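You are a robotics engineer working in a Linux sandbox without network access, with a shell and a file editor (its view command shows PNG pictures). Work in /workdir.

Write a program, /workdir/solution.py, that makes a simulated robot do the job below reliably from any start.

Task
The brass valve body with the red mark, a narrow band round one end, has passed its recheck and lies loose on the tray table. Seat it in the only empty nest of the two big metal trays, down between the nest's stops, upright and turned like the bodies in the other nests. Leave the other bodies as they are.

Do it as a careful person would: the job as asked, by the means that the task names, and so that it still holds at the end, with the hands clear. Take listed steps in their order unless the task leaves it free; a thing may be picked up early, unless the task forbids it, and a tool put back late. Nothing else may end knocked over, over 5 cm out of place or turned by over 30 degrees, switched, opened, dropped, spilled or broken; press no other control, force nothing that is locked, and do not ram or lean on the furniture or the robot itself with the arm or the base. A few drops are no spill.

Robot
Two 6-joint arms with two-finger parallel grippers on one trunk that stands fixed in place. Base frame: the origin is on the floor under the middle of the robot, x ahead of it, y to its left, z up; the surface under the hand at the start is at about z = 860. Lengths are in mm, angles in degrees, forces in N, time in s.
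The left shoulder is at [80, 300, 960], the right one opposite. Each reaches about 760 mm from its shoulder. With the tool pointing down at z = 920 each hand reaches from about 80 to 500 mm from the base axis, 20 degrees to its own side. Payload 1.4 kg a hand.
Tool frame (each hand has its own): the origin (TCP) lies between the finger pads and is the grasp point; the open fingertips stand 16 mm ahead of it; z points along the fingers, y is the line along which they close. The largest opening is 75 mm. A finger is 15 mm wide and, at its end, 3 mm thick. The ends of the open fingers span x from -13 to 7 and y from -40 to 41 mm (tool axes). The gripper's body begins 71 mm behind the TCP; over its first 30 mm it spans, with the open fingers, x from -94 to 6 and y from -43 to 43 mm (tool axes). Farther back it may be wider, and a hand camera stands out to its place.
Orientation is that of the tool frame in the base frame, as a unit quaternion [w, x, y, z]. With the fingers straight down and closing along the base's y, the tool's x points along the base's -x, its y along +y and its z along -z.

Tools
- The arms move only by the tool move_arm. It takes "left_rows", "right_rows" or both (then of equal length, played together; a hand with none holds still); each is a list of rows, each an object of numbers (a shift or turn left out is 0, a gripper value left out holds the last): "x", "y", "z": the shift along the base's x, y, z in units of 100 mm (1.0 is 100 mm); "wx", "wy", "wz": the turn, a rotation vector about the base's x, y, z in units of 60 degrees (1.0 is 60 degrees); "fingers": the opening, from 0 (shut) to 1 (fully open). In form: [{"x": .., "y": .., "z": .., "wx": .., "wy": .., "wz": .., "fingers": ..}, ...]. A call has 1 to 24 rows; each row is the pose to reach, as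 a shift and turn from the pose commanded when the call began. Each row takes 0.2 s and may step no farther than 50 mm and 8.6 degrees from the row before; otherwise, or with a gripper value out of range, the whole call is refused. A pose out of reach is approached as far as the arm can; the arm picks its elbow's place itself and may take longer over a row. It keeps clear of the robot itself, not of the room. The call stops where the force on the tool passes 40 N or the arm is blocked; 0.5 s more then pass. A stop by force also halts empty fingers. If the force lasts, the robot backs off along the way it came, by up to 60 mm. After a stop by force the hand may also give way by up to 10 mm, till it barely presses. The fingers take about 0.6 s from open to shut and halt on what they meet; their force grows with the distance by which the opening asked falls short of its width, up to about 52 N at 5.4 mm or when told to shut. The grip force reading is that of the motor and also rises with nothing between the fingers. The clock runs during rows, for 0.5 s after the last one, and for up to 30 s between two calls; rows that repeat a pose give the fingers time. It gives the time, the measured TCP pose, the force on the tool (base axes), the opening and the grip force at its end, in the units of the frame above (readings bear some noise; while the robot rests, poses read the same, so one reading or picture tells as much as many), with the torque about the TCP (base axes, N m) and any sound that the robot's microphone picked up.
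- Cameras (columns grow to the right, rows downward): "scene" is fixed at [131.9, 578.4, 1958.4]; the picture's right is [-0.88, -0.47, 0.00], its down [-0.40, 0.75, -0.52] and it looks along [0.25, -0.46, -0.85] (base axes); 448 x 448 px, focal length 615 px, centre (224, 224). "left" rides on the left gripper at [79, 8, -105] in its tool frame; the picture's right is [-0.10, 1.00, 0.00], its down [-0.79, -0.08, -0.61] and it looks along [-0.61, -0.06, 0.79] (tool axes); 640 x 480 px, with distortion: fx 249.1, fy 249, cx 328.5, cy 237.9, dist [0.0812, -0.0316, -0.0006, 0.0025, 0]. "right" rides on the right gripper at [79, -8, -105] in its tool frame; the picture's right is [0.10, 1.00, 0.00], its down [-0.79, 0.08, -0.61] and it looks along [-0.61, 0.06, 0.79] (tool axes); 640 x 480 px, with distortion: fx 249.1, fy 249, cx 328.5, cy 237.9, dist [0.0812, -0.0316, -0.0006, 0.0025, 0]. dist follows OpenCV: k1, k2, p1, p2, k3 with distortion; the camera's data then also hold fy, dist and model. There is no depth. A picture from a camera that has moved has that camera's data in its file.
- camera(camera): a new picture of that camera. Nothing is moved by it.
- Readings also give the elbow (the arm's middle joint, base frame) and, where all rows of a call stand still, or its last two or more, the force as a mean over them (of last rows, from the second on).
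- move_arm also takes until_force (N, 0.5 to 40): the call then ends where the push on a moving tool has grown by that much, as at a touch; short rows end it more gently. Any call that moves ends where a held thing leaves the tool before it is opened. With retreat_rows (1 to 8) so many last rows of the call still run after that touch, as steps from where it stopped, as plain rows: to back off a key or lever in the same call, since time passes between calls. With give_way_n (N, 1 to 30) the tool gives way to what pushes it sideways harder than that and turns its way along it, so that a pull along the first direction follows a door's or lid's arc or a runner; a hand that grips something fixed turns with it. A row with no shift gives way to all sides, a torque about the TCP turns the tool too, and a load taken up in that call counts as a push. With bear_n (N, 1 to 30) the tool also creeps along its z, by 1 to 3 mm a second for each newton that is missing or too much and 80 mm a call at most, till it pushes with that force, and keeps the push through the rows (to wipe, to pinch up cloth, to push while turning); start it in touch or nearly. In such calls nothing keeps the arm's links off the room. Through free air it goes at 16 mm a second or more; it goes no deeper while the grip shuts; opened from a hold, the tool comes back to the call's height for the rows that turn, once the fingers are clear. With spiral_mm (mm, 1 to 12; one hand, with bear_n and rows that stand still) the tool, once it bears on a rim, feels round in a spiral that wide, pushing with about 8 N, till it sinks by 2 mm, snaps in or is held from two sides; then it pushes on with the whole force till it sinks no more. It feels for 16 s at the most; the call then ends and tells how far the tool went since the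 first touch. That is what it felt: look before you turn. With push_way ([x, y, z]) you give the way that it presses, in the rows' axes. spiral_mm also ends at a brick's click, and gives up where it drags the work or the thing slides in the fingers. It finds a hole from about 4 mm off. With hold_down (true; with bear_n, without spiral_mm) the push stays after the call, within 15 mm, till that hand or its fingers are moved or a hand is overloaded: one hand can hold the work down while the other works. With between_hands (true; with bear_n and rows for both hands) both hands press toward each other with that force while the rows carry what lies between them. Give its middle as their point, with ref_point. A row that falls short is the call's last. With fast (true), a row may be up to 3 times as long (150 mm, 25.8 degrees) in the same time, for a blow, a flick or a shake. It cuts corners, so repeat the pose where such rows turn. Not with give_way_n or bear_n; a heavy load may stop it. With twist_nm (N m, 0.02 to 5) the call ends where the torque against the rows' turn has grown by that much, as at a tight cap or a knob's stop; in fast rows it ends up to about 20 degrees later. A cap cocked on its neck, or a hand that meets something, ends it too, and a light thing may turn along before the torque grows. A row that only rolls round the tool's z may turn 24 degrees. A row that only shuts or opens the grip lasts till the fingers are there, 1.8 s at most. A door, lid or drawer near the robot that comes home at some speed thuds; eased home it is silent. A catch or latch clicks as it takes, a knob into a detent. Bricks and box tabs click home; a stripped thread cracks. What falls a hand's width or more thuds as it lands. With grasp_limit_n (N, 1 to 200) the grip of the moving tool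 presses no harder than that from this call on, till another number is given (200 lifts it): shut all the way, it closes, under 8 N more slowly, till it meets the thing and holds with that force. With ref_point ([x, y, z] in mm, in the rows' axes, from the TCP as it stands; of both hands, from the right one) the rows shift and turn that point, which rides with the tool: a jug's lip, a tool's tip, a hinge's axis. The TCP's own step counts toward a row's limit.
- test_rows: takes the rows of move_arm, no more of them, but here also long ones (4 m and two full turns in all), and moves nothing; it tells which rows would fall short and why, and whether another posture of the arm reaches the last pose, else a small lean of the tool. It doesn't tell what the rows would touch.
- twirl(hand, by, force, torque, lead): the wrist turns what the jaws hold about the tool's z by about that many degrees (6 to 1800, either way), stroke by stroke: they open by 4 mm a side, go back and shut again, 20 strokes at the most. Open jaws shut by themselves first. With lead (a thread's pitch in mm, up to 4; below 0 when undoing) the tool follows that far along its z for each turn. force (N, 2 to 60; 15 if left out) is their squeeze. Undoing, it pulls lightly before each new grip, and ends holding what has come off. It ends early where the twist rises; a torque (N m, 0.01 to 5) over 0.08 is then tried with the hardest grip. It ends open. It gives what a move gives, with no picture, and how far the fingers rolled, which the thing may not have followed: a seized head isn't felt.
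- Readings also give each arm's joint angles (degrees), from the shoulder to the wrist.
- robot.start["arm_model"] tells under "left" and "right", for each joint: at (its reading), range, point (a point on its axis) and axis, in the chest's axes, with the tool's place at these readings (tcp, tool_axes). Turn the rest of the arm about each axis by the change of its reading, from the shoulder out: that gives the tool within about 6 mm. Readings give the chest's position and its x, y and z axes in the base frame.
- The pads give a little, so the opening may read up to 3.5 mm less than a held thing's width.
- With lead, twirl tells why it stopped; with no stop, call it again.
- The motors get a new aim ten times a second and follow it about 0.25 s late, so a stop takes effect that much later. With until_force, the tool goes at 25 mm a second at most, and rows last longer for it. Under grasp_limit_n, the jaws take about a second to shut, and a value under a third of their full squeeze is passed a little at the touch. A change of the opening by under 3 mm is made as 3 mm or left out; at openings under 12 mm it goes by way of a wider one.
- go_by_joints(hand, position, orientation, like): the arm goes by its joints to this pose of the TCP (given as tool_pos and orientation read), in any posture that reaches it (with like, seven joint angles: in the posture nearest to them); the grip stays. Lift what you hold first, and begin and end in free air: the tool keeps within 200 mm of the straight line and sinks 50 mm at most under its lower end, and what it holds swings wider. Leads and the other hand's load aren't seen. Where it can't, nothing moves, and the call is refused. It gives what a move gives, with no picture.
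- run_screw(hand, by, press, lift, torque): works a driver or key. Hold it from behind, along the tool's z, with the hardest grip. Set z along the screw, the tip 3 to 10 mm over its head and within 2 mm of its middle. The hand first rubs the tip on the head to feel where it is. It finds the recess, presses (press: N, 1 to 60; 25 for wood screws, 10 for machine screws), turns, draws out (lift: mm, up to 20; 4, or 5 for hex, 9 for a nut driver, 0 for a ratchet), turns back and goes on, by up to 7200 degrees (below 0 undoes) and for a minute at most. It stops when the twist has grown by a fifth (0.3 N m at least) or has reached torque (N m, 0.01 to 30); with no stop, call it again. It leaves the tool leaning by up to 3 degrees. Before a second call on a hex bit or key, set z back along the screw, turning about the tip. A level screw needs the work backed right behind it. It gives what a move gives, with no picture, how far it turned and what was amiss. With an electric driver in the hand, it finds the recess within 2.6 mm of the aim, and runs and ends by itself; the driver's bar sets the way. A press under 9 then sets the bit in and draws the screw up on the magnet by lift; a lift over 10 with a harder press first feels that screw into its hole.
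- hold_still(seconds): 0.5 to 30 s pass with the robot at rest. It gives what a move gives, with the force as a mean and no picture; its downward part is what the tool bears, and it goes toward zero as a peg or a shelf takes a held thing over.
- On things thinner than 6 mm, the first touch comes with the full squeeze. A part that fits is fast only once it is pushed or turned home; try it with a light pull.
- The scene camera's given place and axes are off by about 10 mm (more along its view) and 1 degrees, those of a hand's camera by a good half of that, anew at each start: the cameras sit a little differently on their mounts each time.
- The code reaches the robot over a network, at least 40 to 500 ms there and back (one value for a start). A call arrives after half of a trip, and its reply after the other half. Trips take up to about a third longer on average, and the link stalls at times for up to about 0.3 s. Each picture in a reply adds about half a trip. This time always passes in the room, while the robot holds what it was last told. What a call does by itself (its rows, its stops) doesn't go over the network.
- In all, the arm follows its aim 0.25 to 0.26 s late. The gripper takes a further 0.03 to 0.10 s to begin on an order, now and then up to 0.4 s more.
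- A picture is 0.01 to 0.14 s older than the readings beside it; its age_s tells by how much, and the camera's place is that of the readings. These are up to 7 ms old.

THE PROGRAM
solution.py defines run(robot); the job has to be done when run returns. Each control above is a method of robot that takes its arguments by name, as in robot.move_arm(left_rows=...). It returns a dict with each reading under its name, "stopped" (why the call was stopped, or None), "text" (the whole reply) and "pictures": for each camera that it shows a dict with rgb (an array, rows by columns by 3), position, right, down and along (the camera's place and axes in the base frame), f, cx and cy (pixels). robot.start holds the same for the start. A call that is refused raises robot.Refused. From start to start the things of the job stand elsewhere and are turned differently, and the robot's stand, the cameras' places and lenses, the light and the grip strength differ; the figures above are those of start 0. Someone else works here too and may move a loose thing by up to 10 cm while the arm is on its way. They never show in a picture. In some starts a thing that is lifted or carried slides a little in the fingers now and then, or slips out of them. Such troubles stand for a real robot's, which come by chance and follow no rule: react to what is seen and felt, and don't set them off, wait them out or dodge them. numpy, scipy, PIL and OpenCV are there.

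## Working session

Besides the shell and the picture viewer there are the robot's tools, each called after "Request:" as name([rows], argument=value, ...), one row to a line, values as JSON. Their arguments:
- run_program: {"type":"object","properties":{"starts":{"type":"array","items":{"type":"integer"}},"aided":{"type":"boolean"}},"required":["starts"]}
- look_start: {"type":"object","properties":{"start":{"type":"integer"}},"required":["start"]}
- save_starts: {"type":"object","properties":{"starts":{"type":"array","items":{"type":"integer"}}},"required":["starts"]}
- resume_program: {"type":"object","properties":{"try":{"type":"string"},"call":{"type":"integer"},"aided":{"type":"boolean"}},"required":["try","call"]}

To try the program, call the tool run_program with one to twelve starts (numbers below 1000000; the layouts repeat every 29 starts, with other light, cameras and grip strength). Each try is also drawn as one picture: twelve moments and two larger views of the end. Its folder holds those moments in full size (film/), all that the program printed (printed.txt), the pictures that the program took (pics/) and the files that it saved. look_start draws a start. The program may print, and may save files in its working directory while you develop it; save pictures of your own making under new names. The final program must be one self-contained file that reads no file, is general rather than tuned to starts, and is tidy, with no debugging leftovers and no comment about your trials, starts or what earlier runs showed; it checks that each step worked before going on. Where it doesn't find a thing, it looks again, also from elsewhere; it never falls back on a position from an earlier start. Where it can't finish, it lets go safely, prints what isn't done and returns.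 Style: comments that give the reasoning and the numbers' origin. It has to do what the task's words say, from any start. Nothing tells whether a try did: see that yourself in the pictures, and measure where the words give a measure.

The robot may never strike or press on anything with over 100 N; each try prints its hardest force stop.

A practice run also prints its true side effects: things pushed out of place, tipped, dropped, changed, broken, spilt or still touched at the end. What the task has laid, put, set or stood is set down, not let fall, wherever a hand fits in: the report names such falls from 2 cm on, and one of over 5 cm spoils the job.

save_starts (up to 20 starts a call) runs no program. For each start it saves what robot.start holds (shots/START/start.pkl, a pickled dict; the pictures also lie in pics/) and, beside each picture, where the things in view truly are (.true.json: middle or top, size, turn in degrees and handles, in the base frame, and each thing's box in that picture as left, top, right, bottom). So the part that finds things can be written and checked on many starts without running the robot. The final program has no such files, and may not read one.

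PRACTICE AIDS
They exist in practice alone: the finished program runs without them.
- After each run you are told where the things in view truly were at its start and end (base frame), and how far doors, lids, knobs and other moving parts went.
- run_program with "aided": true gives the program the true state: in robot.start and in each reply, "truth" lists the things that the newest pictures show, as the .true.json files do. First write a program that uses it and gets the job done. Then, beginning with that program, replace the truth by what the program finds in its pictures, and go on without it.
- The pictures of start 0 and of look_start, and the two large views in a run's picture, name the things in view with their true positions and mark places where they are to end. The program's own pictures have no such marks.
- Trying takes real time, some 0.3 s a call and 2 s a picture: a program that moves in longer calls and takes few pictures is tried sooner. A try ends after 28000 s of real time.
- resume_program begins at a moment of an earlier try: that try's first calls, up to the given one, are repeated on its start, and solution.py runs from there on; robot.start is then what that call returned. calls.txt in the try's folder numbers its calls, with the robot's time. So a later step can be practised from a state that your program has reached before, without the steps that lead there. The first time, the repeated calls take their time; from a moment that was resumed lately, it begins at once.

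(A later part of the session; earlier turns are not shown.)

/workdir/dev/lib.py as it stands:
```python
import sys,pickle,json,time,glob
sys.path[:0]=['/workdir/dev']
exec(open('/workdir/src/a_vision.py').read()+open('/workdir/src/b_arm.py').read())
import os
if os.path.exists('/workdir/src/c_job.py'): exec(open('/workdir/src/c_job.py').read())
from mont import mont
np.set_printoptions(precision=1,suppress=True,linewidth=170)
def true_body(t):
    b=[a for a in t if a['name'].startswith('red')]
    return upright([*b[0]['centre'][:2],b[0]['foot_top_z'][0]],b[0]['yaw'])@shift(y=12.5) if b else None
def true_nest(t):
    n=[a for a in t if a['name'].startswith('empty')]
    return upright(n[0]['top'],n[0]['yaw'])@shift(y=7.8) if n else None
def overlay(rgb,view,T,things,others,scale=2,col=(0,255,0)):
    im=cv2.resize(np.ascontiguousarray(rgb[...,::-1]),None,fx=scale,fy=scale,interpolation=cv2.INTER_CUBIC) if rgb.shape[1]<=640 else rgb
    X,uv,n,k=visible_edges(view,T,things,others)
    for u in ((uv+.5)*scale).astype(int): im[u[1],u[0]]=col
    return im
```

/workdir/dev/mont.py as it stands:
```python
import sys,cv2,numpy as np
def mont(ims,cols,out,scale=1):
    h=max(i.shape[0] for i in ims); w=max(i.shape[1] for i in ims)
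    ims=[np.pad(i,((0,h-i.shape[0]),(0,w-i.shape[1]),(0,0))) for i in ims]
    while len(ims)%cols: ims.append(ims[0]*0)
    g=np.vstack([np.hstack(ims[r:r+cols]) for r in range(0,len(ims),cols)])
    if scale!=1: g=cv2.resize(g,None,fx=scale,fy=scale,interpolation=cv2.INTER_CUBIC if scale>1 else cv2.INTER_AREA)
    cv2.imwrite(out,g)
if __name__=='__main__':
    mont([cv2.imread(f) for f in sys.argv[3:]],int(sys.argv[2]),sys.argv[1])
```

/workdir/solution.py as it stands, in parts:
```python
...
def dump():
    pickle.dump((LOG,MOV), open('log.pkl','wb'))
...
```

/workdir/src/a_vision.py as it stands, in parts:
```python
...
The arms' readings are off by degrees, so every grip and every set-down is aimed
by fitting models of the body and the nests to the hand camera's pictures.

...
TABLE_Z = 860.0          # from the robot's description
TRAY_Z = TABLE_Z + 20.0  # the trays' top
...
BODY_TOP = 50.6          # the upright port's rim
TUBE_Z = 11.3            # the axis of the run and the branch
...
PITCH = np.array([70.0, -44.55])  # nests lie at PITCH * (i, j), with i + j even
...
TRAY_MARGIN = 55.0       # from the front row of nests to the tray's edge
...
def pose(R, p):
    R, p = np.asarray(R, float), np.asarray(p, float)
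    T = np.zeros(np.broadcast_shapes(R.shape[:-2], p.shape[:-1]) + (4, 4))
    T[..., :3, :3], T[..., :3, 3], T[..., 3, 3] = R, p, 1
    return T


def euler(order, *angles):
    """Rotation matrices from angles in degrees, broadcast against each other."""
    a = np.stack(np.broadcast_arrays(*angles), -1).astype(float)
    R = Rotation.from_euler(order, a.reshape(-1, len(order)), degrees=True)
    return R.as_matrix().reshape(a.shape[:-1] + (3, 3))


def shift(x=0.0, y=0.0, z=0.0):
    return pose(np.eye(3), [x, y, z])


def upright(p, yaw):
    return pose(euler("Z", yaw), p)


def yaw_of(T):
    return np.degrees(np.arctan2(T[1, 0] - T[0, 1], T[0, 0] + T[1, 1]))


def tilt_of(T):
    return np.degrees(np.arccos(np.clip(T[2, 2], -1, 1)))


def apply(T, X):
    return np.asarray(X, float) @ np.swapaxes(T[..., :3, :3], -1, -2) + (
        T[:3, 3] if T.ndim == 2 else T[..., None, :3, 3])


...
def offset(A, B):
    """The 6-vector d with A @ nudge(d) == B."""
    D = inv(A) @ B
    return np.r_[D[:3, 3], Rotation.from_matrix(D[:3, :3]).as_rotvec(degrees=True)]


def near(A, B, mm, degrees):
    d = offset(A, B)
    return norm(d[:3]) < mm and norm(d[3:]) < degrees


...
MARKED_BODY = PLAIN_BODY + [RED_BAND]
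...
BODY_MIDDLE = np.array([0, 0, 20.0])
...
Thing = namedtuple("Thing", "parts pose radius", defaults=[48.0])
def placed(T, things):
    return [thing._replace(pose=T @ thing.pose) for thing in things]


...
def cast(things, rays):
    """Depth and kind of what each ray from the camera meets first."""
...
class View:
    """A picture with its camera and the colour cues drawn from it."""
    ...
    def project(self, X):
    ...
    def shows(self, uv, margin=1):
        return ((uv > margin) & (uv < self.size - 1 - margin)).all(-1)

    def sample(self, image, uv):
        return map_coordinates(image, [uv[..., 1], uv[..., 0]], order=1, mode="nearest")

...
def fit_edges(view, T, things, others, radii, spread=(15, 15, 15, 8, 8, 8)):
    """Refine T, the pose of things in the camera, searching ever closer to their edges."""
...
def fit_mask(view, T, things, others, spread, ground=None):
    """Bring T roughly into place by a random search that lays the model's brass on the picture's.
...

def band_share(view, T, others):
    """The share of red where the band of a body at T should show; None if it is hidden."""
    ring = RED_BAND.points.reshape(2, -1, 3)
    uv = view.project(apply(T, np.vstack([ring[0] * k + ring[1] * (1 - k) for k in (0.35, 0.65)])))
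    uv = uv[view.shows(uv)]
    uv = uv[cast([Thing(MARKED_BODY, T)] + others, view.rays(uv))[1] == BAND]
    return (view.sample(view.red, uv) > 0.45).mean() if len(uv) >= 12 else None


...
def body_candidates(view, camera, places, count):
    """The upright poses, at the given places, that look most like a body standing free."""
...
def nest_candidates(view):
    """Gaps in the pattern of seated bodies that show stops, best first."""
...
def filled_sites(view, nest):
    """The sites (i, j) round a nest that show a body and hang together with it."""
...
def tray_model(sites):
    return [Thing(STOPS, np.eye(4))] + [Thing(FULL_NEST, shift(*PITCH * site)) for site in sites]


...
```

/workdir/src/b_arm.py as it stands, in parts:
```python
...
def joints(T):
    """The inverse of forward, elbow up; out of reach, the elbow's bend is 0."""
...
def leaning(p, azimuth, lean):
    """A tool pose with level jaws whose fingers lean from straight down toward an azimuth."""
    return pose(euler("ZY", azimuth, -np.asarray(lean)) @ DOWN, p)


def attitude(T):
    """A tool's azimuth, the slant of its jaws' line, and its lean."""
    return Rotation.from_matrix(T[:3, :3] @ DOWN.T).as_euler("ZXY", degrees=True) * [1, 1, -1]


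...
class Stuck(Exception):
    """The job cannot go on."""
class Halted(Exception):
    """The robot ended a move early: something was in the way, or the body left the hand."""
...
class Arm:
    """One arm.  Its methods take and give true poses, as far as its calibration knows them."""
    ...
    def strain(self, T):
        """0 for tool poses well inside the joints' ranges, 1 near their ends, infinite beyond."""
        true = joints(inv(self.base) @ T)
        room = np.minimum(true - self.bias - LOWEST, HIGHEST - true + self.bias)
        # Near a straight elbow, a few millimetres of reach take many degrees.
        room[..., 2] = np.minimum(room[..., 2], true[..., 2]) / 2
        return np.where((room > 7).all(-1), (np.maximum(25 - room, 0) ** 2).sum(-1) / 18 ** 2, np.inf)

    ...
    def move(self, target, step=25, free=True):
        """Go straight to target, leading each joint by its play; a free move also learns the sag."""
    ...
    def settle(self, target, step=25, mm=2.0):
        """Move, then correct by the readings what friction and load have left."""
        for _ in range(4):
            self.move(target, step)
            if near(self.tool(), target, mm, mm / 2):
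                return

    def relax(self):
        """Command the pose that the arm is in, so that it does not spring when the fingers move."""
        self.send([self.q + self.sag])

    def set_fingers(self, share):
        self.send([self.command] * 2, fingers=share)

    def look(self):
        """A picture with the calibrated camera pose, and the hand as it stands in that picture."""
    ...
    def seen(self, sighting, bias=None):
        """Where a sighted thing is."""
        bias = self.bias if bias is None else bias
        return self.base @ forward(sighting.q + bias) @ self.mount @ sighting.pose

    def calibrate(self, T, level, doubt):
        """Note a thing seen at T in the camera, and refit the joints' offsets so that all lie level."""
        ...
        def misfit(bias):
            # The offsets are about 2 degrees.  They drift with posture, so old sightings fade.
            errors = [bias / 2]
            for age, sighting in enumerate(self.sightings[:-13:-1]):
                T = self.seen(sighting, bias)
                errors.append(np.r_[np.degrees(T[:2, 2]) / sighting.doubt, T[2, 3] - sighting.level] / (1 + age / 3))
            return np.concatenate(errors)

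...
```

View /workdir/dev/a.png

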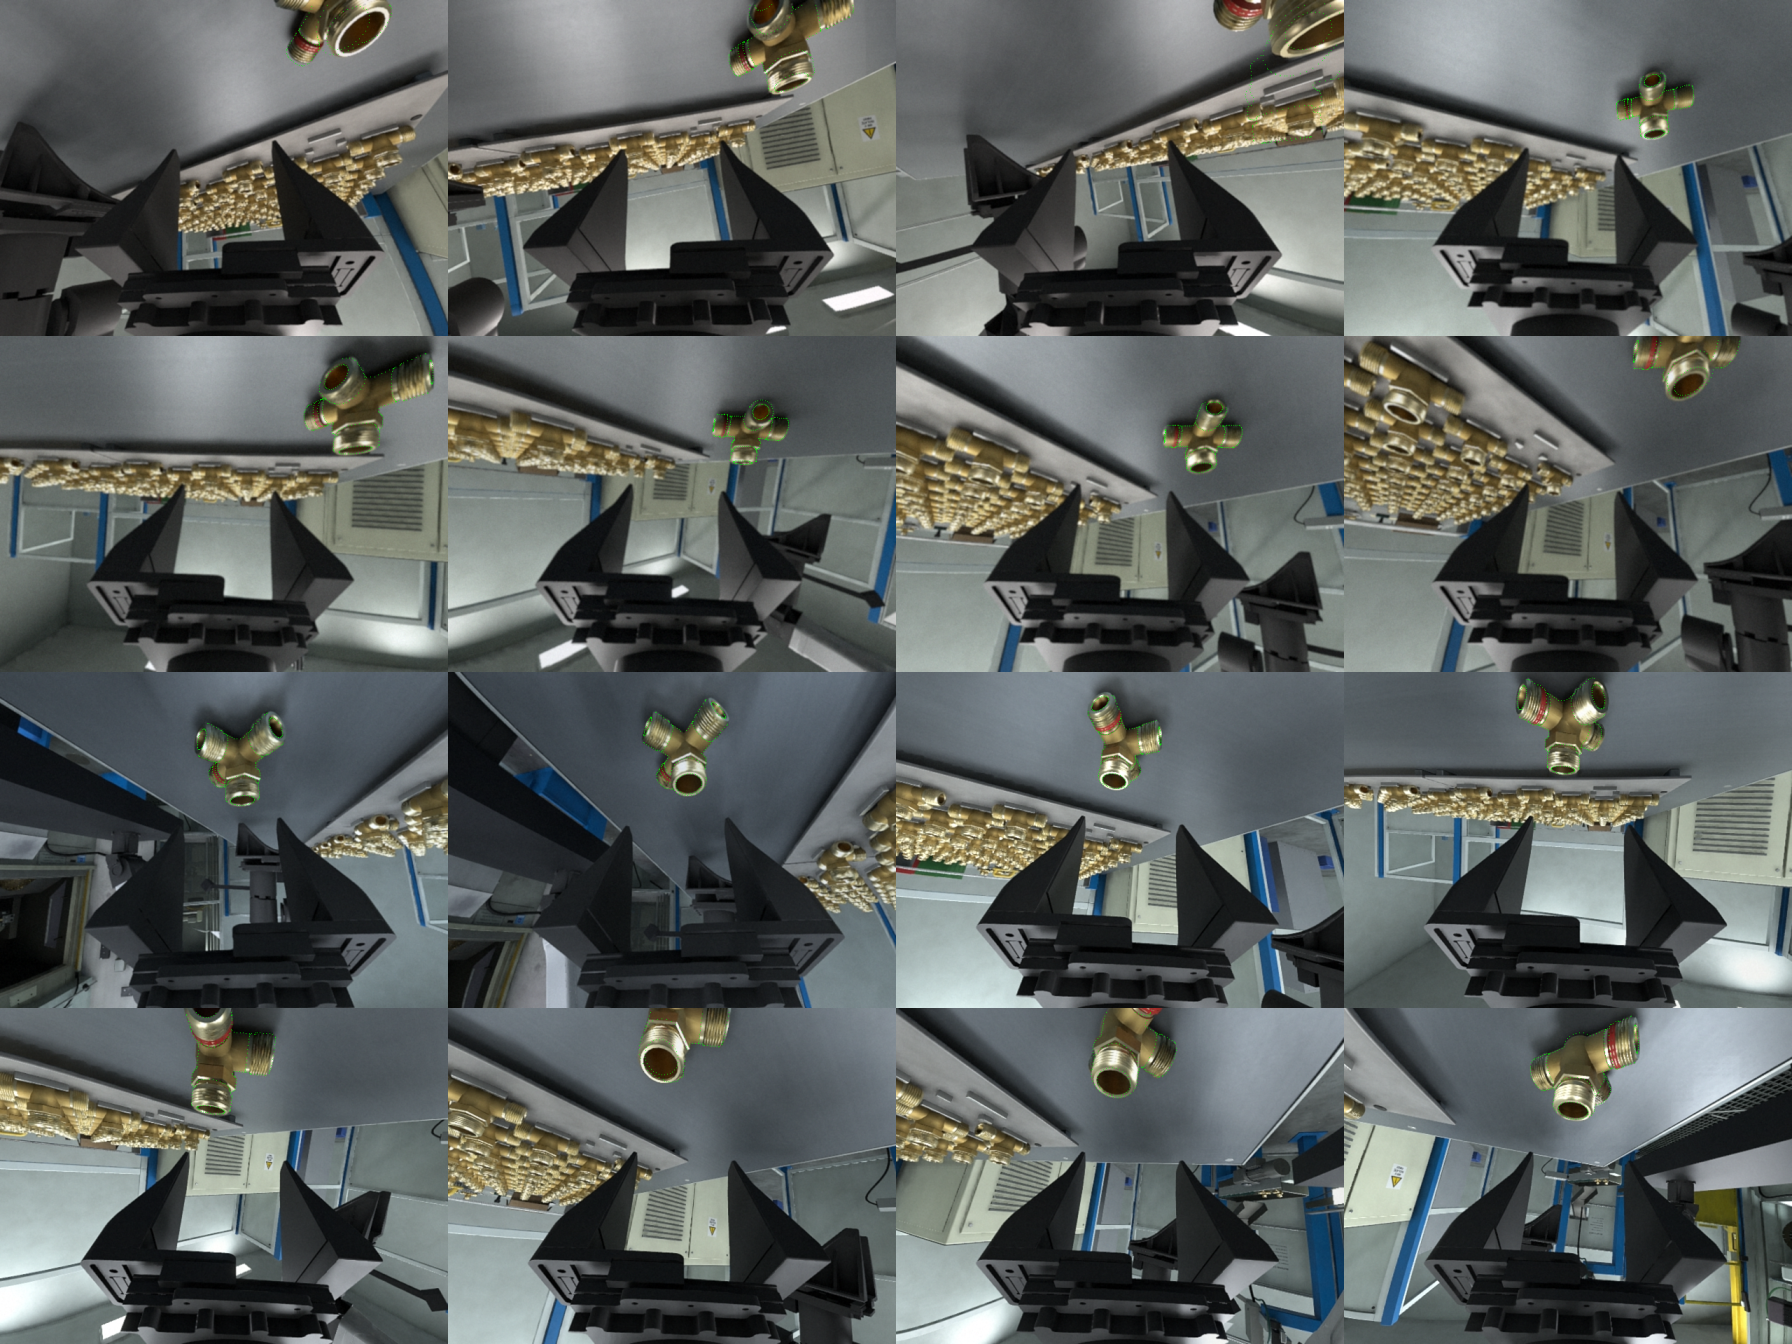

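```bash
cd /workdir; python3 - <<'E'
s=open('src/a_vision.py').read()
s=s.replace('''def band_share(''','''def overlap(view, T, thing, others):
    """How well the outline of a body at T covers the brass round about it: 1 at best."""
    middle = apply(T, BODY_MIDDLE)
    span = np.linspace(-55, 55, 45)
    uv = view.project(middle + np.stack(np.meshgrid(span, span, 0), -1).reshape(-1, 3))
    uv = uv[view.shows(uv)]
    rays, brass = view.rays(uv), view.sample(view.brass, uv)
    own, other = cast(placed(T, [thing]), rays)[0], cast(others, rays)[0]
    return brass[own < other].sum() / ((own < other).sum() + brass[np.isinf(own) & np.isinf(other)].sum() + 1)


def band_share(''')
open('src/a_vision.py','w').write(s)
E
cat > src/c_job.py <<'E'


# ---------------------------------------------------------------- planning

CARRY = 22.0   # the body travels this low over the table, so that it stays upright if it slips
HOVER = 18.0   # and this low over the tray, 10 mm above the stops
GATE = 110.0   # it comes to the tray from this far in front of the first row
LEANS = np.array([25, 35, 42, 48, 52, 56, 60, 65, 70])
TURNS = np.arange(0, 360, 10)
# A body set down tipped by up to 10 degrees drops level by itself; that gives the hand more reach.
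TIPS = np.array([0, 3, -3, 6, -6, 8, 10, -10])
# The hand's lowest parts besides the fingers (tool frame): its camera, a cube of 25 mm, and its body.
UNDERSIDE = np.array([(79, -8, -105), (79, 8, -105), (-8, -35, -85), (-8, 35, -85), (-15, 0, -200)])
UNDERSIDE_RADIUS = 14.0

# One pick and set-down: the grip's turn against the body and its lean; spot is None for the nest.
Step = namedtuple("Step", "arm turn lean spot")


def grip(turn, lean):
    """The tool's pose, in the body's frame, that takes the upright port.

    The fingers' lowest corner (5, 16 in the tool's x, z) stays 6 mm above the tubes.  A hand that
    leans far holds the port a little ahead of its grasp point, for reach.
    """
    turn, lean = np.broadcast_arrays(turn, lean)
    height = 2 * TUBE_Z + 6 + 5 * np.sin(np.radians(lean)) + 16 * np.cos(np.radians(lean))
    back = np.clip(0.4 * (lean - 45), 0, 6)
    return upright([0, 0, 0], turn) @ leaning(np.stack([-back, 0 * back, height], -1), 0, lean)


def lowest(T):
    """The height of the lowest point of a body at T."""
    return apply(T, [(38, 0, TUBE_Z), (-38, 0, TUBE_Z), (0, -38, TUBE_Z)])[..., 2].min(-1) - TUBE_Z


def tipped(turn, tip):
    """A body's pose when it rests on z = 0, tipped about the jaws of a grip with that turn."""
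    T = pose(euler("ZYZ", turn, -tip, -turn), [0, 0, 0])
    T[..., 2, 3] = -lowest(T)
    return T


def levelled(T):
    return upright(T[:3, 3], yaw_of(T))


def raised(T, mm):
    return shift(z=mm) @ T


def front_of(nest, sites):
    """The frame of the row of nests nearest to the robot, with y toward the robot."""
    side = np.sign(inv(nest)[1, 3])
    row = max([0] + [side * PITCH[1] * j for _, j in sites])
    return levelled(nest) @ upright([0, side * row, 0], 90 - 90 * side)


def effort(arm, T, front):
    """The cost of working at tool poses T: joints near their ends, or the hand near table or tray."""
    X = apply(T, UNDERSIDE)
    out = apply(inv(front), X)[..., 1] - UNDERSIDE_RADIUS
    ground = np.select([out < 20, out < TRAY_MARGIN], [TRAY_Z + BODY_TOP, TRAY_Z], TABLE_Z)
    room = (X[..., 2] - UNDERSIDE_RADIUS - ground).min(-1)
    return (np.maximum(arm.strain(T), arm.strain(raised(T, CARRY)))
            + np.where(room > 5, (np.maximum(25 - room, 0) / 20) ** 2, np.inf))


def plan(arms, body, nest, sites):
    """The first step of the cheapest chain of picks and set-downs that ends in the nest.

    A grip fixes the hand's azimuth against the body, so only few grips serve the nest.  The
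    others bring the body to a spot on the table, in front of the tray, with another yaw.
    Each step costs 1 and the effort at its two ends; the first of arms is preferred.
    """
    front = front_of(nest, sites)
    columns = apply(inv(front) @ nest, [(*PITCH * site, 0) for site in [(0, 0), *sites]])[:, 0]
    spots = apply(front, [(x, y, TABLE_Z - TRAY_Z) for y in (150, 200, 240)
                          for x in np.linspace(columns.min(), columns.max(), 5)])
    places, yaw = np.vstack([body[:3, 3], spots]), yaw_of(body)
    grips = grip(TURNS, LEANS[:, None])
    # Axes: arm, lean, the grip's turn, then place and the body's yaw where they apply.
    at_places = upright(places, yaw) @ grips[:, :, None]
    by_azimuth = np.array([effort(arm, at_places, front) for arm in arms]) + LEANS[:, None, None] / 200
    count = np.arange(len(TURNS))
    there = by_azimuth[:, :, (count[:, None] + count) % len(TURNS)].swapaxes(-1, -2)
    at_nest = nest @ tipped(TURNS[:, None], TIPS) @ grips[:, :, None]
    seat = np.array([(effort(arm, at_nest, front) + (TIPS / 10) ** 2).min(-1) for arm in arms])
    rest = seat
    for _ in range(3):
        from_spot = (1 + there + rest[..., None, None]).min((0, 1, 2))[1:]
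        via = (there[..., 1:, :] + from_spot).reshape(seat.shape + (-1,))
        rest = np.minimum(seat, via.min(-1))
    total = there[..., 0, 0] + rest + 0.5 * np.arange(len(arms))[:, None, None]
    best = np.unravel_index(total.argmin(), total.shape)
    if np.isinf(total[best]):
        raise Stuck("no grip brings the body from where it lies to the nest")
    spot, turned = divmod(via[best].argmin(), len(TURNS))
    return Step(arms[best[0]], TURNS[best[2]], LEANS[best[1]],
                None if seat[best] <= rest[best] else upright(spots[spot], yaw + TURNS[turned]))


def viewpoint(arm, point, azimuth=None, away=0):
    """A pose from which the hand camera sees a point about 20 degrees clear of the fingers."""
    if azimuth is None:
        azimuth = np.degrees(np.arctan2(*(point - arm.base[:3, 3])[1::-1]))
    lean, extra, aside = (a.ravel() for a in np.meshgrid(
        [30, 40, 50], [0, 30, 60, 100, 150], [0, 15, -15, 30, -30, 60, -60]))
    back, heading = 20 + 2.5 * (lean - 30) + away + extra, np.radians(azimuth + aside)
    poses = leaning(point + np.c_[-back * np.cos(heading), -back * np.sin(heading), 110 + 0 * back],
                    azimuth + aside, lean)
    cost = arm.strain(poses) + (lean - 30) / 30 + extra / 60 + abs(aside) / 30
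    return poses[cost.argmin()] if np.isfinite(cost.min()) else None


# ---------------------------------------------------------------- the job

BODY = Thing(MARKED_BODY, np.eye(4))
GRIPPED = (20, 36)  # openings that tell of the port, 28 mm across, between the fingers
# Right fits meet over half of the edges that should show, wrong ones about a quarter.
FAIR_SUPPORT = 0.4


def trace_body(view, T, others, spread):
    """Fit the body near T (in the camera); gives its pose and a score, which is 0 for a misfit."""
    fit = fit_edges(view, fit_mask(view, T, [BODY], others, spread), [BODY], others, (5, 3, 2, 2))
    band = band_share(view, fit.pose, others)
    if fit.support < FAIR_SUPPORT or (band is not None and band < 0.15):
        return fit.pose, 0.0
    return fit.pose, fit.support + overlap(view, fit.pose, BODY, others)


def trace_tray(view, T, sites, others, spread):
    """Fit the empty nest and its neighbours near T (in the camera)."""
    things, centres = tray_model(sites), PITCH * [(0, 0), *sites]

    def on_tray(X):
        return norm(X[:, None, :2] - centres, axis=2).min(1) < 50

    return fit_edges(view, fit_mask(view, T, things, others, spread, on_tray), things, others, (5, 3, 2, 2))


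def is_seated(body, nest):
    """Level, on the nest's floor and within its 5 mm of play: so down between the stops."""
    T = inv(nest) @ body
    return (abs(T[:3, 3]) < [5.5, 5.5, 3.5]).all() and tilt_of(T) < 6 and abs(yaw_of(T)) < 8


class Job:
    def __init__(self, robot):
        self.robot = robot
        self.arms = [Arm(robot, side) for side in ("left", "right")]
        self.arm = None        # the arm at work; the other one is parked
        self.nest_seen = {}    # each arm's latest sighting of the nest
        self.sites = []        # the filled nests round it
        self.held = None       # the body's pose in the tool frame, while it is held
        self.empty_sag = None  # the arm's sag before it took the body

    # ---- moving

    def park(self, arm):
        """Up, then aside: out of the other arm's way and out of the scene camera's view of the table."""
        side = np.sign(arm.base[1, 3])
        self.rise(arm)
        arm.move(leaning([300, 380 * side, TABLE_Z + 130], 18 * side, 15), step=40)

    def rise(self, arm):
        """Draw the empty hand up and back, to pass above the bodies."""
        tool = arm.tool()
        lift = TRAY_Z + BODY_TOP + 40 - tool[2, 3]
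        if lift > 10:
            azimuth, _, lean = attitude(tool)
            arm.move(pose(np.eye(3), euler("Z", azimuth) @ [-lift * lean / 70, 0, lift]) @ tool, step=15)

    def use(self, arm):
        if self.arm not in (None, arm):
            self.park(self.arm)
        self.arm = arm

    def go_look(self, arm, point, azimuth=None, away=0):
        """Take a picture of a point with that arm; None if it cannot get a view."""
        target = viewpoint(arm, point, azimuth, away)
        if target is None:
            return None
        self.use(arm)
        self.rise(arm)
        arm.move(target, step=40)
        return arm.look()

    def nearest_arm(self, point):
        return min(self.arms, key=lambda arm: norm(arm.base[:3, 3] - point))

    def scene(self):
        """A new picture from the scene camera, with the arms out of the way."""
        self.use(None)
        return View(self.robot.camera(camera="scene")["pictures"]["scene"])

    # ---- the nest

    def nest(self):
        """The nest as the arm at work has seen it, or else as the other one has."""
        arm = self.arm if self.arm in self.nest_seen else next(iter(self.nest_seen))
        return arm.seen(self.nest_seen[arm])

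    def front(self):
        return front_of(self.nest(), self.sites)

    def tray_in(self, view):
        return placed(inv(view.pose) @ self.nest(), tray_model(self.sites))

    def note_nest(self, T):
        self.nest_seen[self.arm] = self.arm.calibrate(T, TRAY_Z, doubt=0.4)

    def survey(self, arm, guess, sites):
        """Look at a supposed nest from close by; true if its stops are there and nothing is in it."""
        looked = self.go_look(arm, guess[:3, 3], away=70)
        if looked is None:
            return False
        view, hand = looked
        # Scene camera and arm may disagree by half a nest's pitch, so start from several places.
        fits = [trace_tray(view, inv(view.pose) @ guess @ shift(x, y), sites, hand, (15, 15, 10, 2.5, 2.5, 3))
                for x, y in ((0, 0), (35, 0), (-35, 0), (0, 30), (0, -30))]
        best = max(fits, key=lambda fit: fit.support + fit.steel)
        if best.support < FAIR_SUPPORT or best.steel < 0.5:
            return False
        self.sites = filled_sites(view, view.pose @ best.pose)
        self.note_nest(fit_edges(view, best.pose, tray_model(self.sites), hand, (2, 2)).pose)
        return True

    def overviews(self):
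        """Pictures to search in: the scene camera's, then the hands' from high over the table."""
        yield self.scene()
        for x, y in ((480, 150), (480, -150), (480, 350), (480, -350), (330, 100), (330, -100)):
            arm = self.nearest_arm([x, y, 0])
            self.use(arm)
            self.rise(arm)
            arm.move(leaning([x, y, TABLE_Z + 230], 0, 30), step=40)
            yield arm.look()[0]
        yield self.scene()

    def find_nest(self):
        for view in self.overviews():
            for guess in nest_candidates(view):
                if self.survey(self.nearest_arm(guess[:3, 3]), guess, filled_sites(view, guess)):
                    return
        raise Stuck("no empty nest was found")

    # ---- the loose body

    def free_places(self, middle, reach):
        """Points round middle where a loose body could stand: on the table, or on the tray by the nest."""
        span = np.arange(-reach, reach + 1, 5.0)
        X = np.stack(np.meshgrid(span + middle[0], span + middle[1], TABLE_Z), -1).reshape(-1, 3)
        local = apply(inv(self.nest()), X)[:, :2]
        on_tray = apply(inv(self.front()), X)[:, 1] < TRAY_MARGIN
        X[on_tray, 2] = TRAY_Z
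        taken = norm(local[:, None] - PITCH * self.sites, axis=2).min(1) < 45
        return X[~on_tray | ((norm(local, axis=1) < 80) & ~taken)]

    def leads(self, expected):
        """Poses where the body may be, each with how far to stand back when looking there."""
        if expected is not None:
            yield expected, 0
            # Someone may have moved it by 100 mm, or it may have rolled.
            yield expected, 100
        for view in self.overviews():
            guesses = body_candidates(view, view.pose, self.free_places([500, 0], 400), 3)
            fits = [fit_edges(view, inv(view.pose) @ T, [BODY], [], (3, 2, 2), (15, 15, 5, 1, 1, 15))
                    for T in guesses]
            for k in np.argsort([-fit.support for fit in fits]):
                yield guesses[k], 0

    def spot_body(self, view, hand, expected):
        """The pose, in the camera, of the marked body somewhere round the expected one, or None."""
        others = hand + self.tray_in(view)
        guesses = [expected] + body_candidates(view, view.pose, self.free_places(expected[:3, 3], 150), 3)
        T, score = max((trace_body(view, inv(view.pose) @ T, others, (10, 10, 10, 3, 3, 10)) for T in guesses),
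                       key=lambda found: found[1])
        return T if score > 1.0 else None

    def note_body(self, T):
        """The pose of a body seen at T in the camera; one that lies on the table calibrates the arm."""
        arm = self.arm
        if apply(inv(self.front()) @ arm.tool() @ arm.mount, T[:3, 3])[1] < TRAY_MARGIN + 30:
            return arm.tool() @ arm.mount @ T
        return levelled(arm.seen(arm.calibrate(T, TABLE_Z, doubt=1.2)))

    def plan(self, body):
        first = self.arm or self.nearest_arm(body[:3, 3])
        arms = sorted(self.arms, key=lambda arm: arm is not first)
        return plan(arms, levelled(body), levelled(self.nest()), self.sites)

    def find_body(self, expected):
        """The body's pose and the next step, once the arm for that step sees it in mid picture."""
        for body, away in self.leads(expected):
            for _ in range(4):
                step = self.plan(body)
                if step.spot is None and step.arm not in self.nest_seen:
                    if not self.survey(step.arm, self.nest(), self.sites):
                        raise Stuck("the other arm cannot see the nest")
                looked = self.go_look(step.arm, body[:3, 3], yaw_of(body) + step.turn, away)
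                T = looked and self.spot_body(*looked, body)
                if T is None:
                    break
                aimed_at, body = body, looked[0].pose @ T
                if away == 0 and norm((body - aimed_at)[:2, 3]) < 45:
                    body = self.note_body(T)
                    step = self.plan(body)
                    if step.arm is self.arm and (step.spot is not None or self.arm in self.nest_seen):
                        return body, step
                away = 0
        raise Stuck("the marked body was not found upright on the table")

    # ---- holding

    def check_body(self, body):
        """A closer fix on the body from a new picture; None if it is no longer there."""
        view, hand = self.arm.look()
        T, score = trace_body(view, inv(view.pose) @ body, hand + self.tray_in(view), (4, 4, 4, 2, 2, 4))
        return self.note_body(T) if score and near(view.pose @ T, body, 15, 12) else None

    def pick(self, body, step):
        """Take the body by its port and lift it; false if it was not where it had been seen."""
        arm, hold = self.arm, grip(step.turn, step.lean)
        for height in (30, 0, 0, 0):
            arm.settle(raised(levelled(body) @ hold, height), step=15 if height else 8)
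            body = self.check_body(body)
            if body is None:
                return False
            if near(arm.tool(), levelled(body) @ hold, 3, 3):
                break
        self.held, self.empty_sag = inv(arm.tool()) @ body, arm.sag
        arm.set_fingers(0)
        self.carry(raised(arm.tool(), CARRY), step=8)
        return True

    def carry(self, target, step=20, mm=3.0):
        self.arm.settle(target, step, mm)
        if not GRIPPED[0] < self.arm.opening < GRIPPED[1]:
            raise Halted("the body is not between the fingers")

    def check_hold(self, with_nest=False):
        """Measure how the body sits in the fingers now and, if asked, where the nest is."""
        arm = self.arm
        view, hand = arm.look()
        T, score = trace_body(view, inv(arm.mount) @ self.held, hand + self.tray_in(view), (4, 4, 4, 5, 5, 6))
        if not score:
            raise Halted("the body is not seen in the fingers")
        self.held = arm.mount @ T
        if with_nest:
            fit = trace_tray(view, inv(view.pose) @ self.nest(), self.sites, hand + placed(T, [BODY]),
                             (6, 6, 4, 1.5, 1.5, 2))
            if fit.support < FAIR_SUPPORT:
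                raise Halted("the nest is not seen")
            self.note_nest(fit.pose)

    def resting_pose(self, place):
        """The tool's pose that rests the held body on a place, tipped no more than the arm needs."""
        turn = attitude(inv(self.held))[0]
        poses = place @ tipped(turn, TIPS) @ inv(self.held)
        cost = effort(self.arm, poses, self.front()) + (TIPS / 10) ** 2
        return poses[cost.argmin()] if np.isfinite(cost.min()) else None

    def touch_down(self, target):
        """Lower the body till the hand stops following: the soft arm then presses with a few newtons."""
        arm = self.arm
        arm.move(raised(target, -3), step=6, free=False)
        for depth in (13, 23, 33):
            before = arm.tool()[2, 3]
            arm.move(raised(target, -depth), step=10, free=False)
            if before - arm.tool()[2, 3] < 3:
                return

    def release(self):
        """Open the fingers and draw them clear; gives the pose in which the body was left."""
        arm = self.arm
        body, self.held, arm.sag = arm.tool() @ self.held, None, self.empty_sag
        arm.relax()
        arm.set_fingers(1)
        self.rise(arm)
        return upright([*body[:2, 3], self.level_at(body)], yaw_of(body))

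    def level_at(self, T):
        return TRAY_Z if (inv(self.front()) @ T)[1, 3] < TRAY_MARGIN else TABLE_Z

    def outside(self, tool):
        """That tool pose, drawn straight out from the tray till the held body is at the gate."""
        front = self.front()
        short = GATE - (inv(front) @ tool @ self.held)[1, 3]
        return pose(np.eye(3), front[:3, 1] * max(short, 0)) @ tool

    def set_down(self, spot=None):
        """Put the held body on the table: at spot, or else as it is held, clear of the tray."""
        self.carry(self.outside(self.arm.tool()))
        target = None if spot is None else self.resting_pose(spot)
        if target is None:
            target = raised(self.arm.tool(), TABLE_Z - lowest(self.arm.tool() @ self.held))
        self.carry(raised(target, CARRY))
        self.touch_down(target)
        return self.release()

    def seat(self):
        """Lower the held body into the nest and let go; where that fails, set it on the table."""
        arm, target = self.arm, self.resting_pose(self.nest())
        if target is None:
            return self.set_down()
        self.carry(self.outside(raised(target, HOVER)))
        self.check_hold(with_nest=True)
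        for _ in range(8):
            target = self.resting_pose(self.nest())
            if target is None:
                break
            miss = offset(raised(target, HOVER) @ self.held, arm.tool() @ self.held)
            if norm(miss[:2]) < 1.5 and abs(miss[2]) < 8 and norm(miss[3:]) < 3:
                self.touch_down(target)
                self.check_hold(with_nest=True)
                T = inv(self.nest()) @ arm.tool() @ self.held
                if lowest(T) < 3.5 and norm(T[:2, 3]) < 4.5 and abs(yaw_of(T)) < 6:
                    return self.release()
                self.carry(raised(arm.tool(), HOVER), step=8)
            self.carry(raised(target, HOVER), step=15, mm=1.5)
            self.check_hold(with_nest=True)
        return self.set_down()

    def recover(self):
        """After a halt, end with the hand empty and clear; gives where the body is to be expected."""
        if self.held is None:
            return None
        if GRIPPED[0] < self.arm.opening < GRIPPED[1]:
            return self.set_down()
        return self.release()

    def sits_in_nest(self, expected):
        """Whether a new picture shows the body seated."""
        view, hand = self.go_look(self.arm, self.nest()[:3, 3])
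        tray = trace_tray(view, inv(view.pose) @ self.nest(), self.sites, hand + placed(inv(view.pose) @ expected, [BODY]),
                          (6, 6, 4, 1.5, 1.5, 2))
        others = hand + placed(tray.pose, tray_model(self.sites))
        T, score = trace_body(view, tray.pose, others, (4, 4, 4, 3, 3, 5))
        return tray.support > FAIR_SUPPORT and score > 0 and is_seated(T, tray.pose)

    def do(self):
        for arm in self.arms:
            self.park(arm)
        self.find_nest()
        expected = None
        for _ in range(12):
            try:
                expected, step = self.find_body(expected)
                if self.pick(expected, step):
                    self.check_hold()
                    expected = self.seat() if step.spot is None else self.set_down(step.spot)
            except Halted as halt:
                print("Starting over:", halt)
                expected = self.recover()
            if expected is not None and near(expected, self.nest(), 15, 20) and self.sits_in_nest(expected):
                return
        raise Stuck("it would not go into the nest")

    def finish(self):
        """Leave the hands empty and clear."""
        self.recover()
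        self.use(None)


def run(robot):
    job = Job(robot)
    try:
        job.do()
        print("The marked body is seated in the nest.")
    except (Stuck, Halted, robot.Refused) as trouble:
        print("Not done: the marked body is not seated;", trouble)
    try:
        job.finish()
    except (Halted, robot.Refused) as trouble:
        print("Not done: the hands are not clear;", trouble)
E
cat > dev/wrap.py <<'E'


# ======== development wrapper (not part of the final program)
import pickle as _pk, time as _tm, traceback as _tb
np.set_printoptions(precision=1, suppress=True, linewidth=200)
_LOG, _OUT = [], []
def _p(*a):
    _OUT.append(' '.join(str(x) for x in a))
def _tb_(t):
    b = [a for a in t or [] if a['name'].startswith('red')]
    return (b[0]['centre'], b[0]['yaw'], b[0]['tilt']) if b else None
class _Rob:
    def __init__(s, r):
        s.r, s.start, s.Refused, s.n = r, r.start, r.Refused, 0
    def camera(s, camera):
        x = s.r.camera(camera=camera); s.n += 1
        _LOG.append(('pic', camera, x['pictures'][camera], x.get('truth')))
        _p('#pic', len(_LOG) - 1, 'call', s.n, camera, _tb_(x.get('truth')))
        return x
    def move_arm(s, **k):
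        x = s.r.move_arm(**k); s.n += 1
        if x['stopped']: _p('STOPPED', x['stopped'], x['text'][:300])
        elif 'short' in x['text'] or 'sound' in x['text'] or 'thud' in x['text']: _p('TEXT', x['text'][:600])
        s.last = {k: v for k, v in x.items() if k not in ('truth', 'pictures')}
        return x
def _wrap(obj, name, after):
    f = getattr(obj, name) if obj else globals()[name]
    def g(*a, **k):
        r = f(*a, **k); after(r, *a, **k); return r
    setattr(obj, name, g) if obj else globals().__setitem__(name, g)
def _mv(r, arm, target, step=25, free=True):
    e = arm.tool()[:3, 3] - target[:3, 3]
    _LOG.append(('move', arm.side, target, arm.q, arm.command, arm.sag, arm.bias, free, arm.opening, arm.robot.last))
    _p('  move', arm.side[0], target[:3, 3], attitude(target)[[0, 2]], 'err', e, round(norm(offset(target, arm.tool())[3:]), 1), 'q', arm.q.round(0), 'sag', arm.sag, 'w', arm.opening, 'F', arm.robot.last[arm.side + '_ft_force'], '' if free else 'press')
_wrap(Arm, 'move', _mv)
_wrap(Arm, 'set_fingers', lambda r, arm, s: _p('  fingers', s, arm.opening, arm.robot.last[arm.side + '_grasp_force'], arm.tool()[:3, 3]))
_wrap(Arm, 'calibrate', lambda r, arm, T, level, doubt: _p('  calib', arm.bias, 'mount', offset(arm.given_mount, arm.mount), 'seen', arm.seen(r)[:3, 3], round(yaw_of(arm.seen(r)), 1), 'tilt', round(tilt_of(arm.seen(r)), 1)))
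def _npic(): return max(i for i, e in enumerate(_LOG) if e[0] == 'pic')
def _tbody(r, view, T, others, spread):
    _LOG.append(('body', _npic(), view.pose, T, r[0], [(('hand', o.parts[0].planes) if np.isinf(o.radius) else len(o.parts), o.pose) for o in others], spread))
    f = fit_edges(view, r[0], [BODY], others, (2,))
    _p('  body', len(_LOG) - 1, 'score', round(r[1], 2), 'sup', round(f.support, 2), 'band', band_share(view, r[0], others), 'moved', offset(T, r[0]), 'at', (view.pose @ r[0])[:3, 3], round(yaw_of(view.pose @ r[0]), 1))
_wrap(None, 'trace_body', _tbody)
def _ttray(r, view, T, sites, others, spread):
    _LOG.append(('tray', _npic(), view.pose, T, r.pose, [(('hand', o.parts[0].planes) if np.isinf(o.radius) else len(o.parts), o.pose) for o in others], spread, sites))
    _p('  tray', len(_LOG) - 1, 'sup', round(r.support, 2), 'steel', round(r.steel, 2), 'moved', offset(T, r.pose), 'sites', len(sites))
_wrap(None, 'trace_tray', _ttray)
_wrap(None, 'plan', lambda r, arms, body, *a: _p('PLAN body', body[:3, 3], round(yaw_of(body)), r.arm.side, 'turn', r.turn, 'lean', r.lean, 'nest' if r.spot is None else (r.spot[:3, 3], round(yaw_of(r.spot)))))
_wrap(Job, 'check_hold', lambda r, job, with_nest=False: _p('  HOLD', inv(job.held)[:3, 3], attitude(inv(job.held)), 'in nest', offset(job.nest(), job.arm.tool() @ job.held) if with_nest else ''))
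_wrap(None, 'is_seated', lambda r, b, n: _p('SEATED', r, offset(n, b)))
_run = run
def run(robot):
    t = _tm.time()
    try:
        _run(_Rob(robot))
    except Exception:
        _p(_tb.format_exc()); print(_tb.format_exc()[-600:])
    open('trace.txt', 'w').write('\n'.join(_OUT) + '\n')
    _pk.dump(_LOG, open('log.pkl', 'wb'))
    print('picks', sum(l.startswith('  fingers 0') for l in _OUT), 'pics', sum(l.startswith('#pic') for l in _OUT), [l for l in _OUT if l.startswith('SEATED')])
E
cat > dev/build.sh <<'E'
#!/bin/sh
cd /workdir; cat src/a_vision.py src/b_arm.py src/c_job.py > solution.py
[ "$1" = final ] || cat dev/wrap.py >> solution.py
python3 -m py_compile solution.py
E
chmod +x dev/build.sh; dev/build.sh
cat > dev/t11.py <<'E'
exec(open('/workdir/dev/lib.py').read())
sites=[(i,j) for i in range(-4,2) for j in range(5) if (i+j)%2==0 and (i,j)!=(0,0)]
for i in range(29):
    s=pickle.load(open(f'shots/{i}/start.pkl','rb')); t=json.load(open(f'shots/{i}/pics/000_scene.true.json'))['things']
    class R: start=s
    arms=[Arm(R,'left'),Arm(R,'right')]; B,N=true_body(t),true_nest(t)
    out=f'{i} {N[:2,3]} body {B[:2,3]} {yaw_of(B):.0f}:'; t0=time.time()
    for k in range(5):
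        try: st=plan(arms,B,N,sites)
        except Stuck: out+=' STUCK'; break
        out+=f' [{st.arm.side[0]} az{(yaw_of(B)+st.turn+180)%360-180:.0f} l{st.lean} ->'
        if st.spot is None:
            P=N@tipped(st.turn,TIPS)@grip(st.turn,st.lean); c=effort(st.arm,P,front_of(N,sites))+(TIPS/10)**2
            out+=f' nest az{(yaw_of(N)+st.turn+180)%360-180:.0f} tip{TIPS[c.argmin()]} c{c.min():.1f} bend{joints(inv(st.arm.base)@P[c.argmin()])[2]:.0f}]'; break
        B=st.spot; out+=f' {B[:2,3].round()} az{(yaw_of(B)+st.turn+180)%360-180:.0f}]'; arms=sorted(arms,key=lambda a:a is not st.arm)
    print(out,round((time.time()-t0)/(k+1),2))
E
python3 dev/t11.py
```

```text
0 [683.2  61. ] body [436.2 -33.5] -179: [l az-39 l25 -> [483. 131.] az-79] [l az31 l56 -> nest az-20 tip3 c0.1 bend47] 0.03
1 [733.2  11. ] body [449.9 -56.5] 47: [l az-63 l60 -> nest az-20 tip8 c1.6 bend26] 0.04
2 [633.2  11. ] body [461.2 -70.8] -55: [l az-55 l35 -> [483.  81.] az25] [l az-95 l56 -> nest az-30 tip0 c0.0 bend53] 0.03
3 [683.2  11. ] body [ 459.5 -120.1] 67: [l az-43 l56 -> nest az-20 tip3 c0.4 bend34] 0.03
4 [633.2  11. ] body [436.2 -25.4] -139: [l az-29 l25 -> [433.  81.] az-89] [l az41 l56 -> nest az-30 tip0 c0.0 bend53] 0.03
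5 [683.2  61. ] body [428.8  21.6] 78: [l az-32 l56 -> nest az-20 tip3 c0.1 bend47] 0.03
6 [633.2  11. ] body [488.1 -38.1] 72: [l az-48 l56 -> nest az-30 tip0 c0.0 bend53] 0.04
7 [683.2 -39. ] body [430.9  20.5] 175: [r az105 l56 -> nest az20 tip3 c0.2 bend42] 0.04
8 [633.2 -39. ] body [ 373.3 -143.3] -155: [r az105 l52 -> nest az-10 tip3 c0.3 bend39] 0.04
9 [683.2  11. ] body [501.5 -86.2] -154: [l az-34 l42 -> [483.  81.] az-94] [l az36 l56 -> nest az-20 tip3 c0.4 bend34] 0.04
10 [633.2  11. ] body [533.2 -67.4] -78: [l az-58 l48 -> [483.  81.] az42] [l az-98 l56 -> nest az-30 tip0 c0.0 bend53] 0.04
11 [633.2 -39. ] body [ 352.2 -100.5] -116: [l az-36 l25 -> [393.  31.] az-96] [r az114 l52 -> nest az20 tip0 c0.0 bend50] 0.04
12 [633.2  11. ] body [393.2  69.4] -41: [l az-111 l56 -> nest az20 tip8 c1.1 bend32] 0.03
13 [633.2 111. ] body [515.6 -29.7] 98: [l az-12 l48 -> nest az-20 tip0 c0.0 bend54] 0.03
14 [633.2  61. ] body [409.8  76.2] -60: [l az-60 l25 -> [483. 131.] az20] [l az-90 l52 -> nest az-20 tip0 c0.0 bend54] 0.03
15 [683.2  11. ] body [450.3 -13.4] 22: [l az-88 l56 -> nest az-20 tip3 c0.4 bend34] 0.03
16 [633.2  11. ] body [505.5 -32.9] -113: [l az-23 l35 -> [393.  81.] az-103] [l az37 l56 -> nest az-40 tip0 c0.0 bend50] 0.03
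17 [633.2  11. ] body [457.3  14. ] -81: [l az-71 l25 -> [433.  81.] az29] [l az-101 l56 -> nest az-30 tip0 c0.0 bend53] 0.03
18 [633.2  11. ] body [490.2  62.9] 109: [l az-11 l56 -> nest az-30 tip0 c0.0 bend53] 0.03
19 [633.2 111. ] body [458.4 -66. ] -124: [l az-24 l35 -> [393. 181.] az-94] [l az56 l48 -> nest az-20 tip0 c0.0 bend54] 0.03
20 [683.2  11. ] body [ 445.  -156.6] 140: [l az0 l60 -> nest az-50 tip3 c0.5 bend32] 0.03
21 [633.2  61. ] body [394.2  43.7] -170: [l az40 l52 -> nest az-60 tip3 c0.2 bend41] 0.03
22 [652.5 102.5] body [ 506.7 -169.9] 36: [l az-74 l56 -> nest az25 tip3 c0.3 bend39] 0.03
23 [633.2  11. ] body [397.  -45.4] 106: [l az-14 l56 -> nest az-30 tip0 c0.0 bend53] 0.03
24 [683.2 -39. ] body [441.8  -1.7] 10: [l az-110 l56 -> nest az-30 tip8 c1.0 bend33] 0.03
25 [633.2  61. ] body [498.6 137.5] 2: [l az-88 l52 -> nest az0 tip0 c0.0 bend48] 0.03
26 [633.2  61. ] body [402.3 -22.6] 59: [l az-51 l52 -> nest az-20 tip0 c0.0 bend54] 0.03
27 [633.2  11. ] body [469.6  59.8] -168: [l az42 l56 -> nest az-60 tip0 c0.4 bend35] 0.03
28 [652.5 172.5] body [ 626.2 -136.8] -35: [r az15 l42 -> [433.  52.] az95] [l az-105 l48 -> nest az-15 tip0 c0.0 bend52] 0.03
```

Request:
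run_program(starts=[5], aided=true)

```text
start 5: the program ran to its end; ended at 73 s after 26 calls; force stops 0; side effects: none; picture: runs/008_start5/film.png
truly, at the start (base frame, mm): red-marked valve body middle [441.0, 19.0, 885.0], turned 78.0 degrees; empty tray nest top [691.0, 61.0, 880.0], turned 90.0 degrees; brass valve body middle [696.0, -218.0, 905.0], turned 92.0 degrees; brass valve body middle [696.0, -401.0, 905.0], turned 90.0 degrees; brass valve body middle [740.0, -331.0, 905.0], turned 91.0 degrees; brass valve body middle [696.0, -78.0, 905.0], turned 91.0 degrees; brass valve body middle [740.0, -149.0, 905.0], turned 89.0 degrees; brass valve body middle [740.0, 131.0, 905.0], turned 92.0 degrees; brass valve body middle [740.0, -472.0, 905.0], turned 89.0 degrees; brass valve body middle [696.0, -542.0, 905.0], turned 88.0 degrees; brass valve body middle [785.0, -219.0, 905.0], turned 88.0 degrees; brass valve body middle [830.0, -332.0, 905.0], turned 91.0 degrees; brass valve body middle [785.0, -80.0, 905.0], turned 89.0 degrees; brass valve body middle [740.0, -9.0, 905.0], turned 91.0 degrees
truly, at the end (base frame, mm): red-marked valve body middle [441.0, 19.0, 885.0], turned 78.0 degrees; empty tray nest top [691.0, 61.0, 880.0], turned 90.0 degrees; brass valve body middle [696.0, -401.0, 905.0], turned 90.0 degrees; brass valve body middle [696.0, -542.0, 905.0], turned 88.0 degrees; brass valve body middle [696.0, -218.0, 905.0], turned 92.0 degrees
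Not done: the marked body is not seated; no grip brings the body from where it lies to the nest
picks 0 pics 10 []
```

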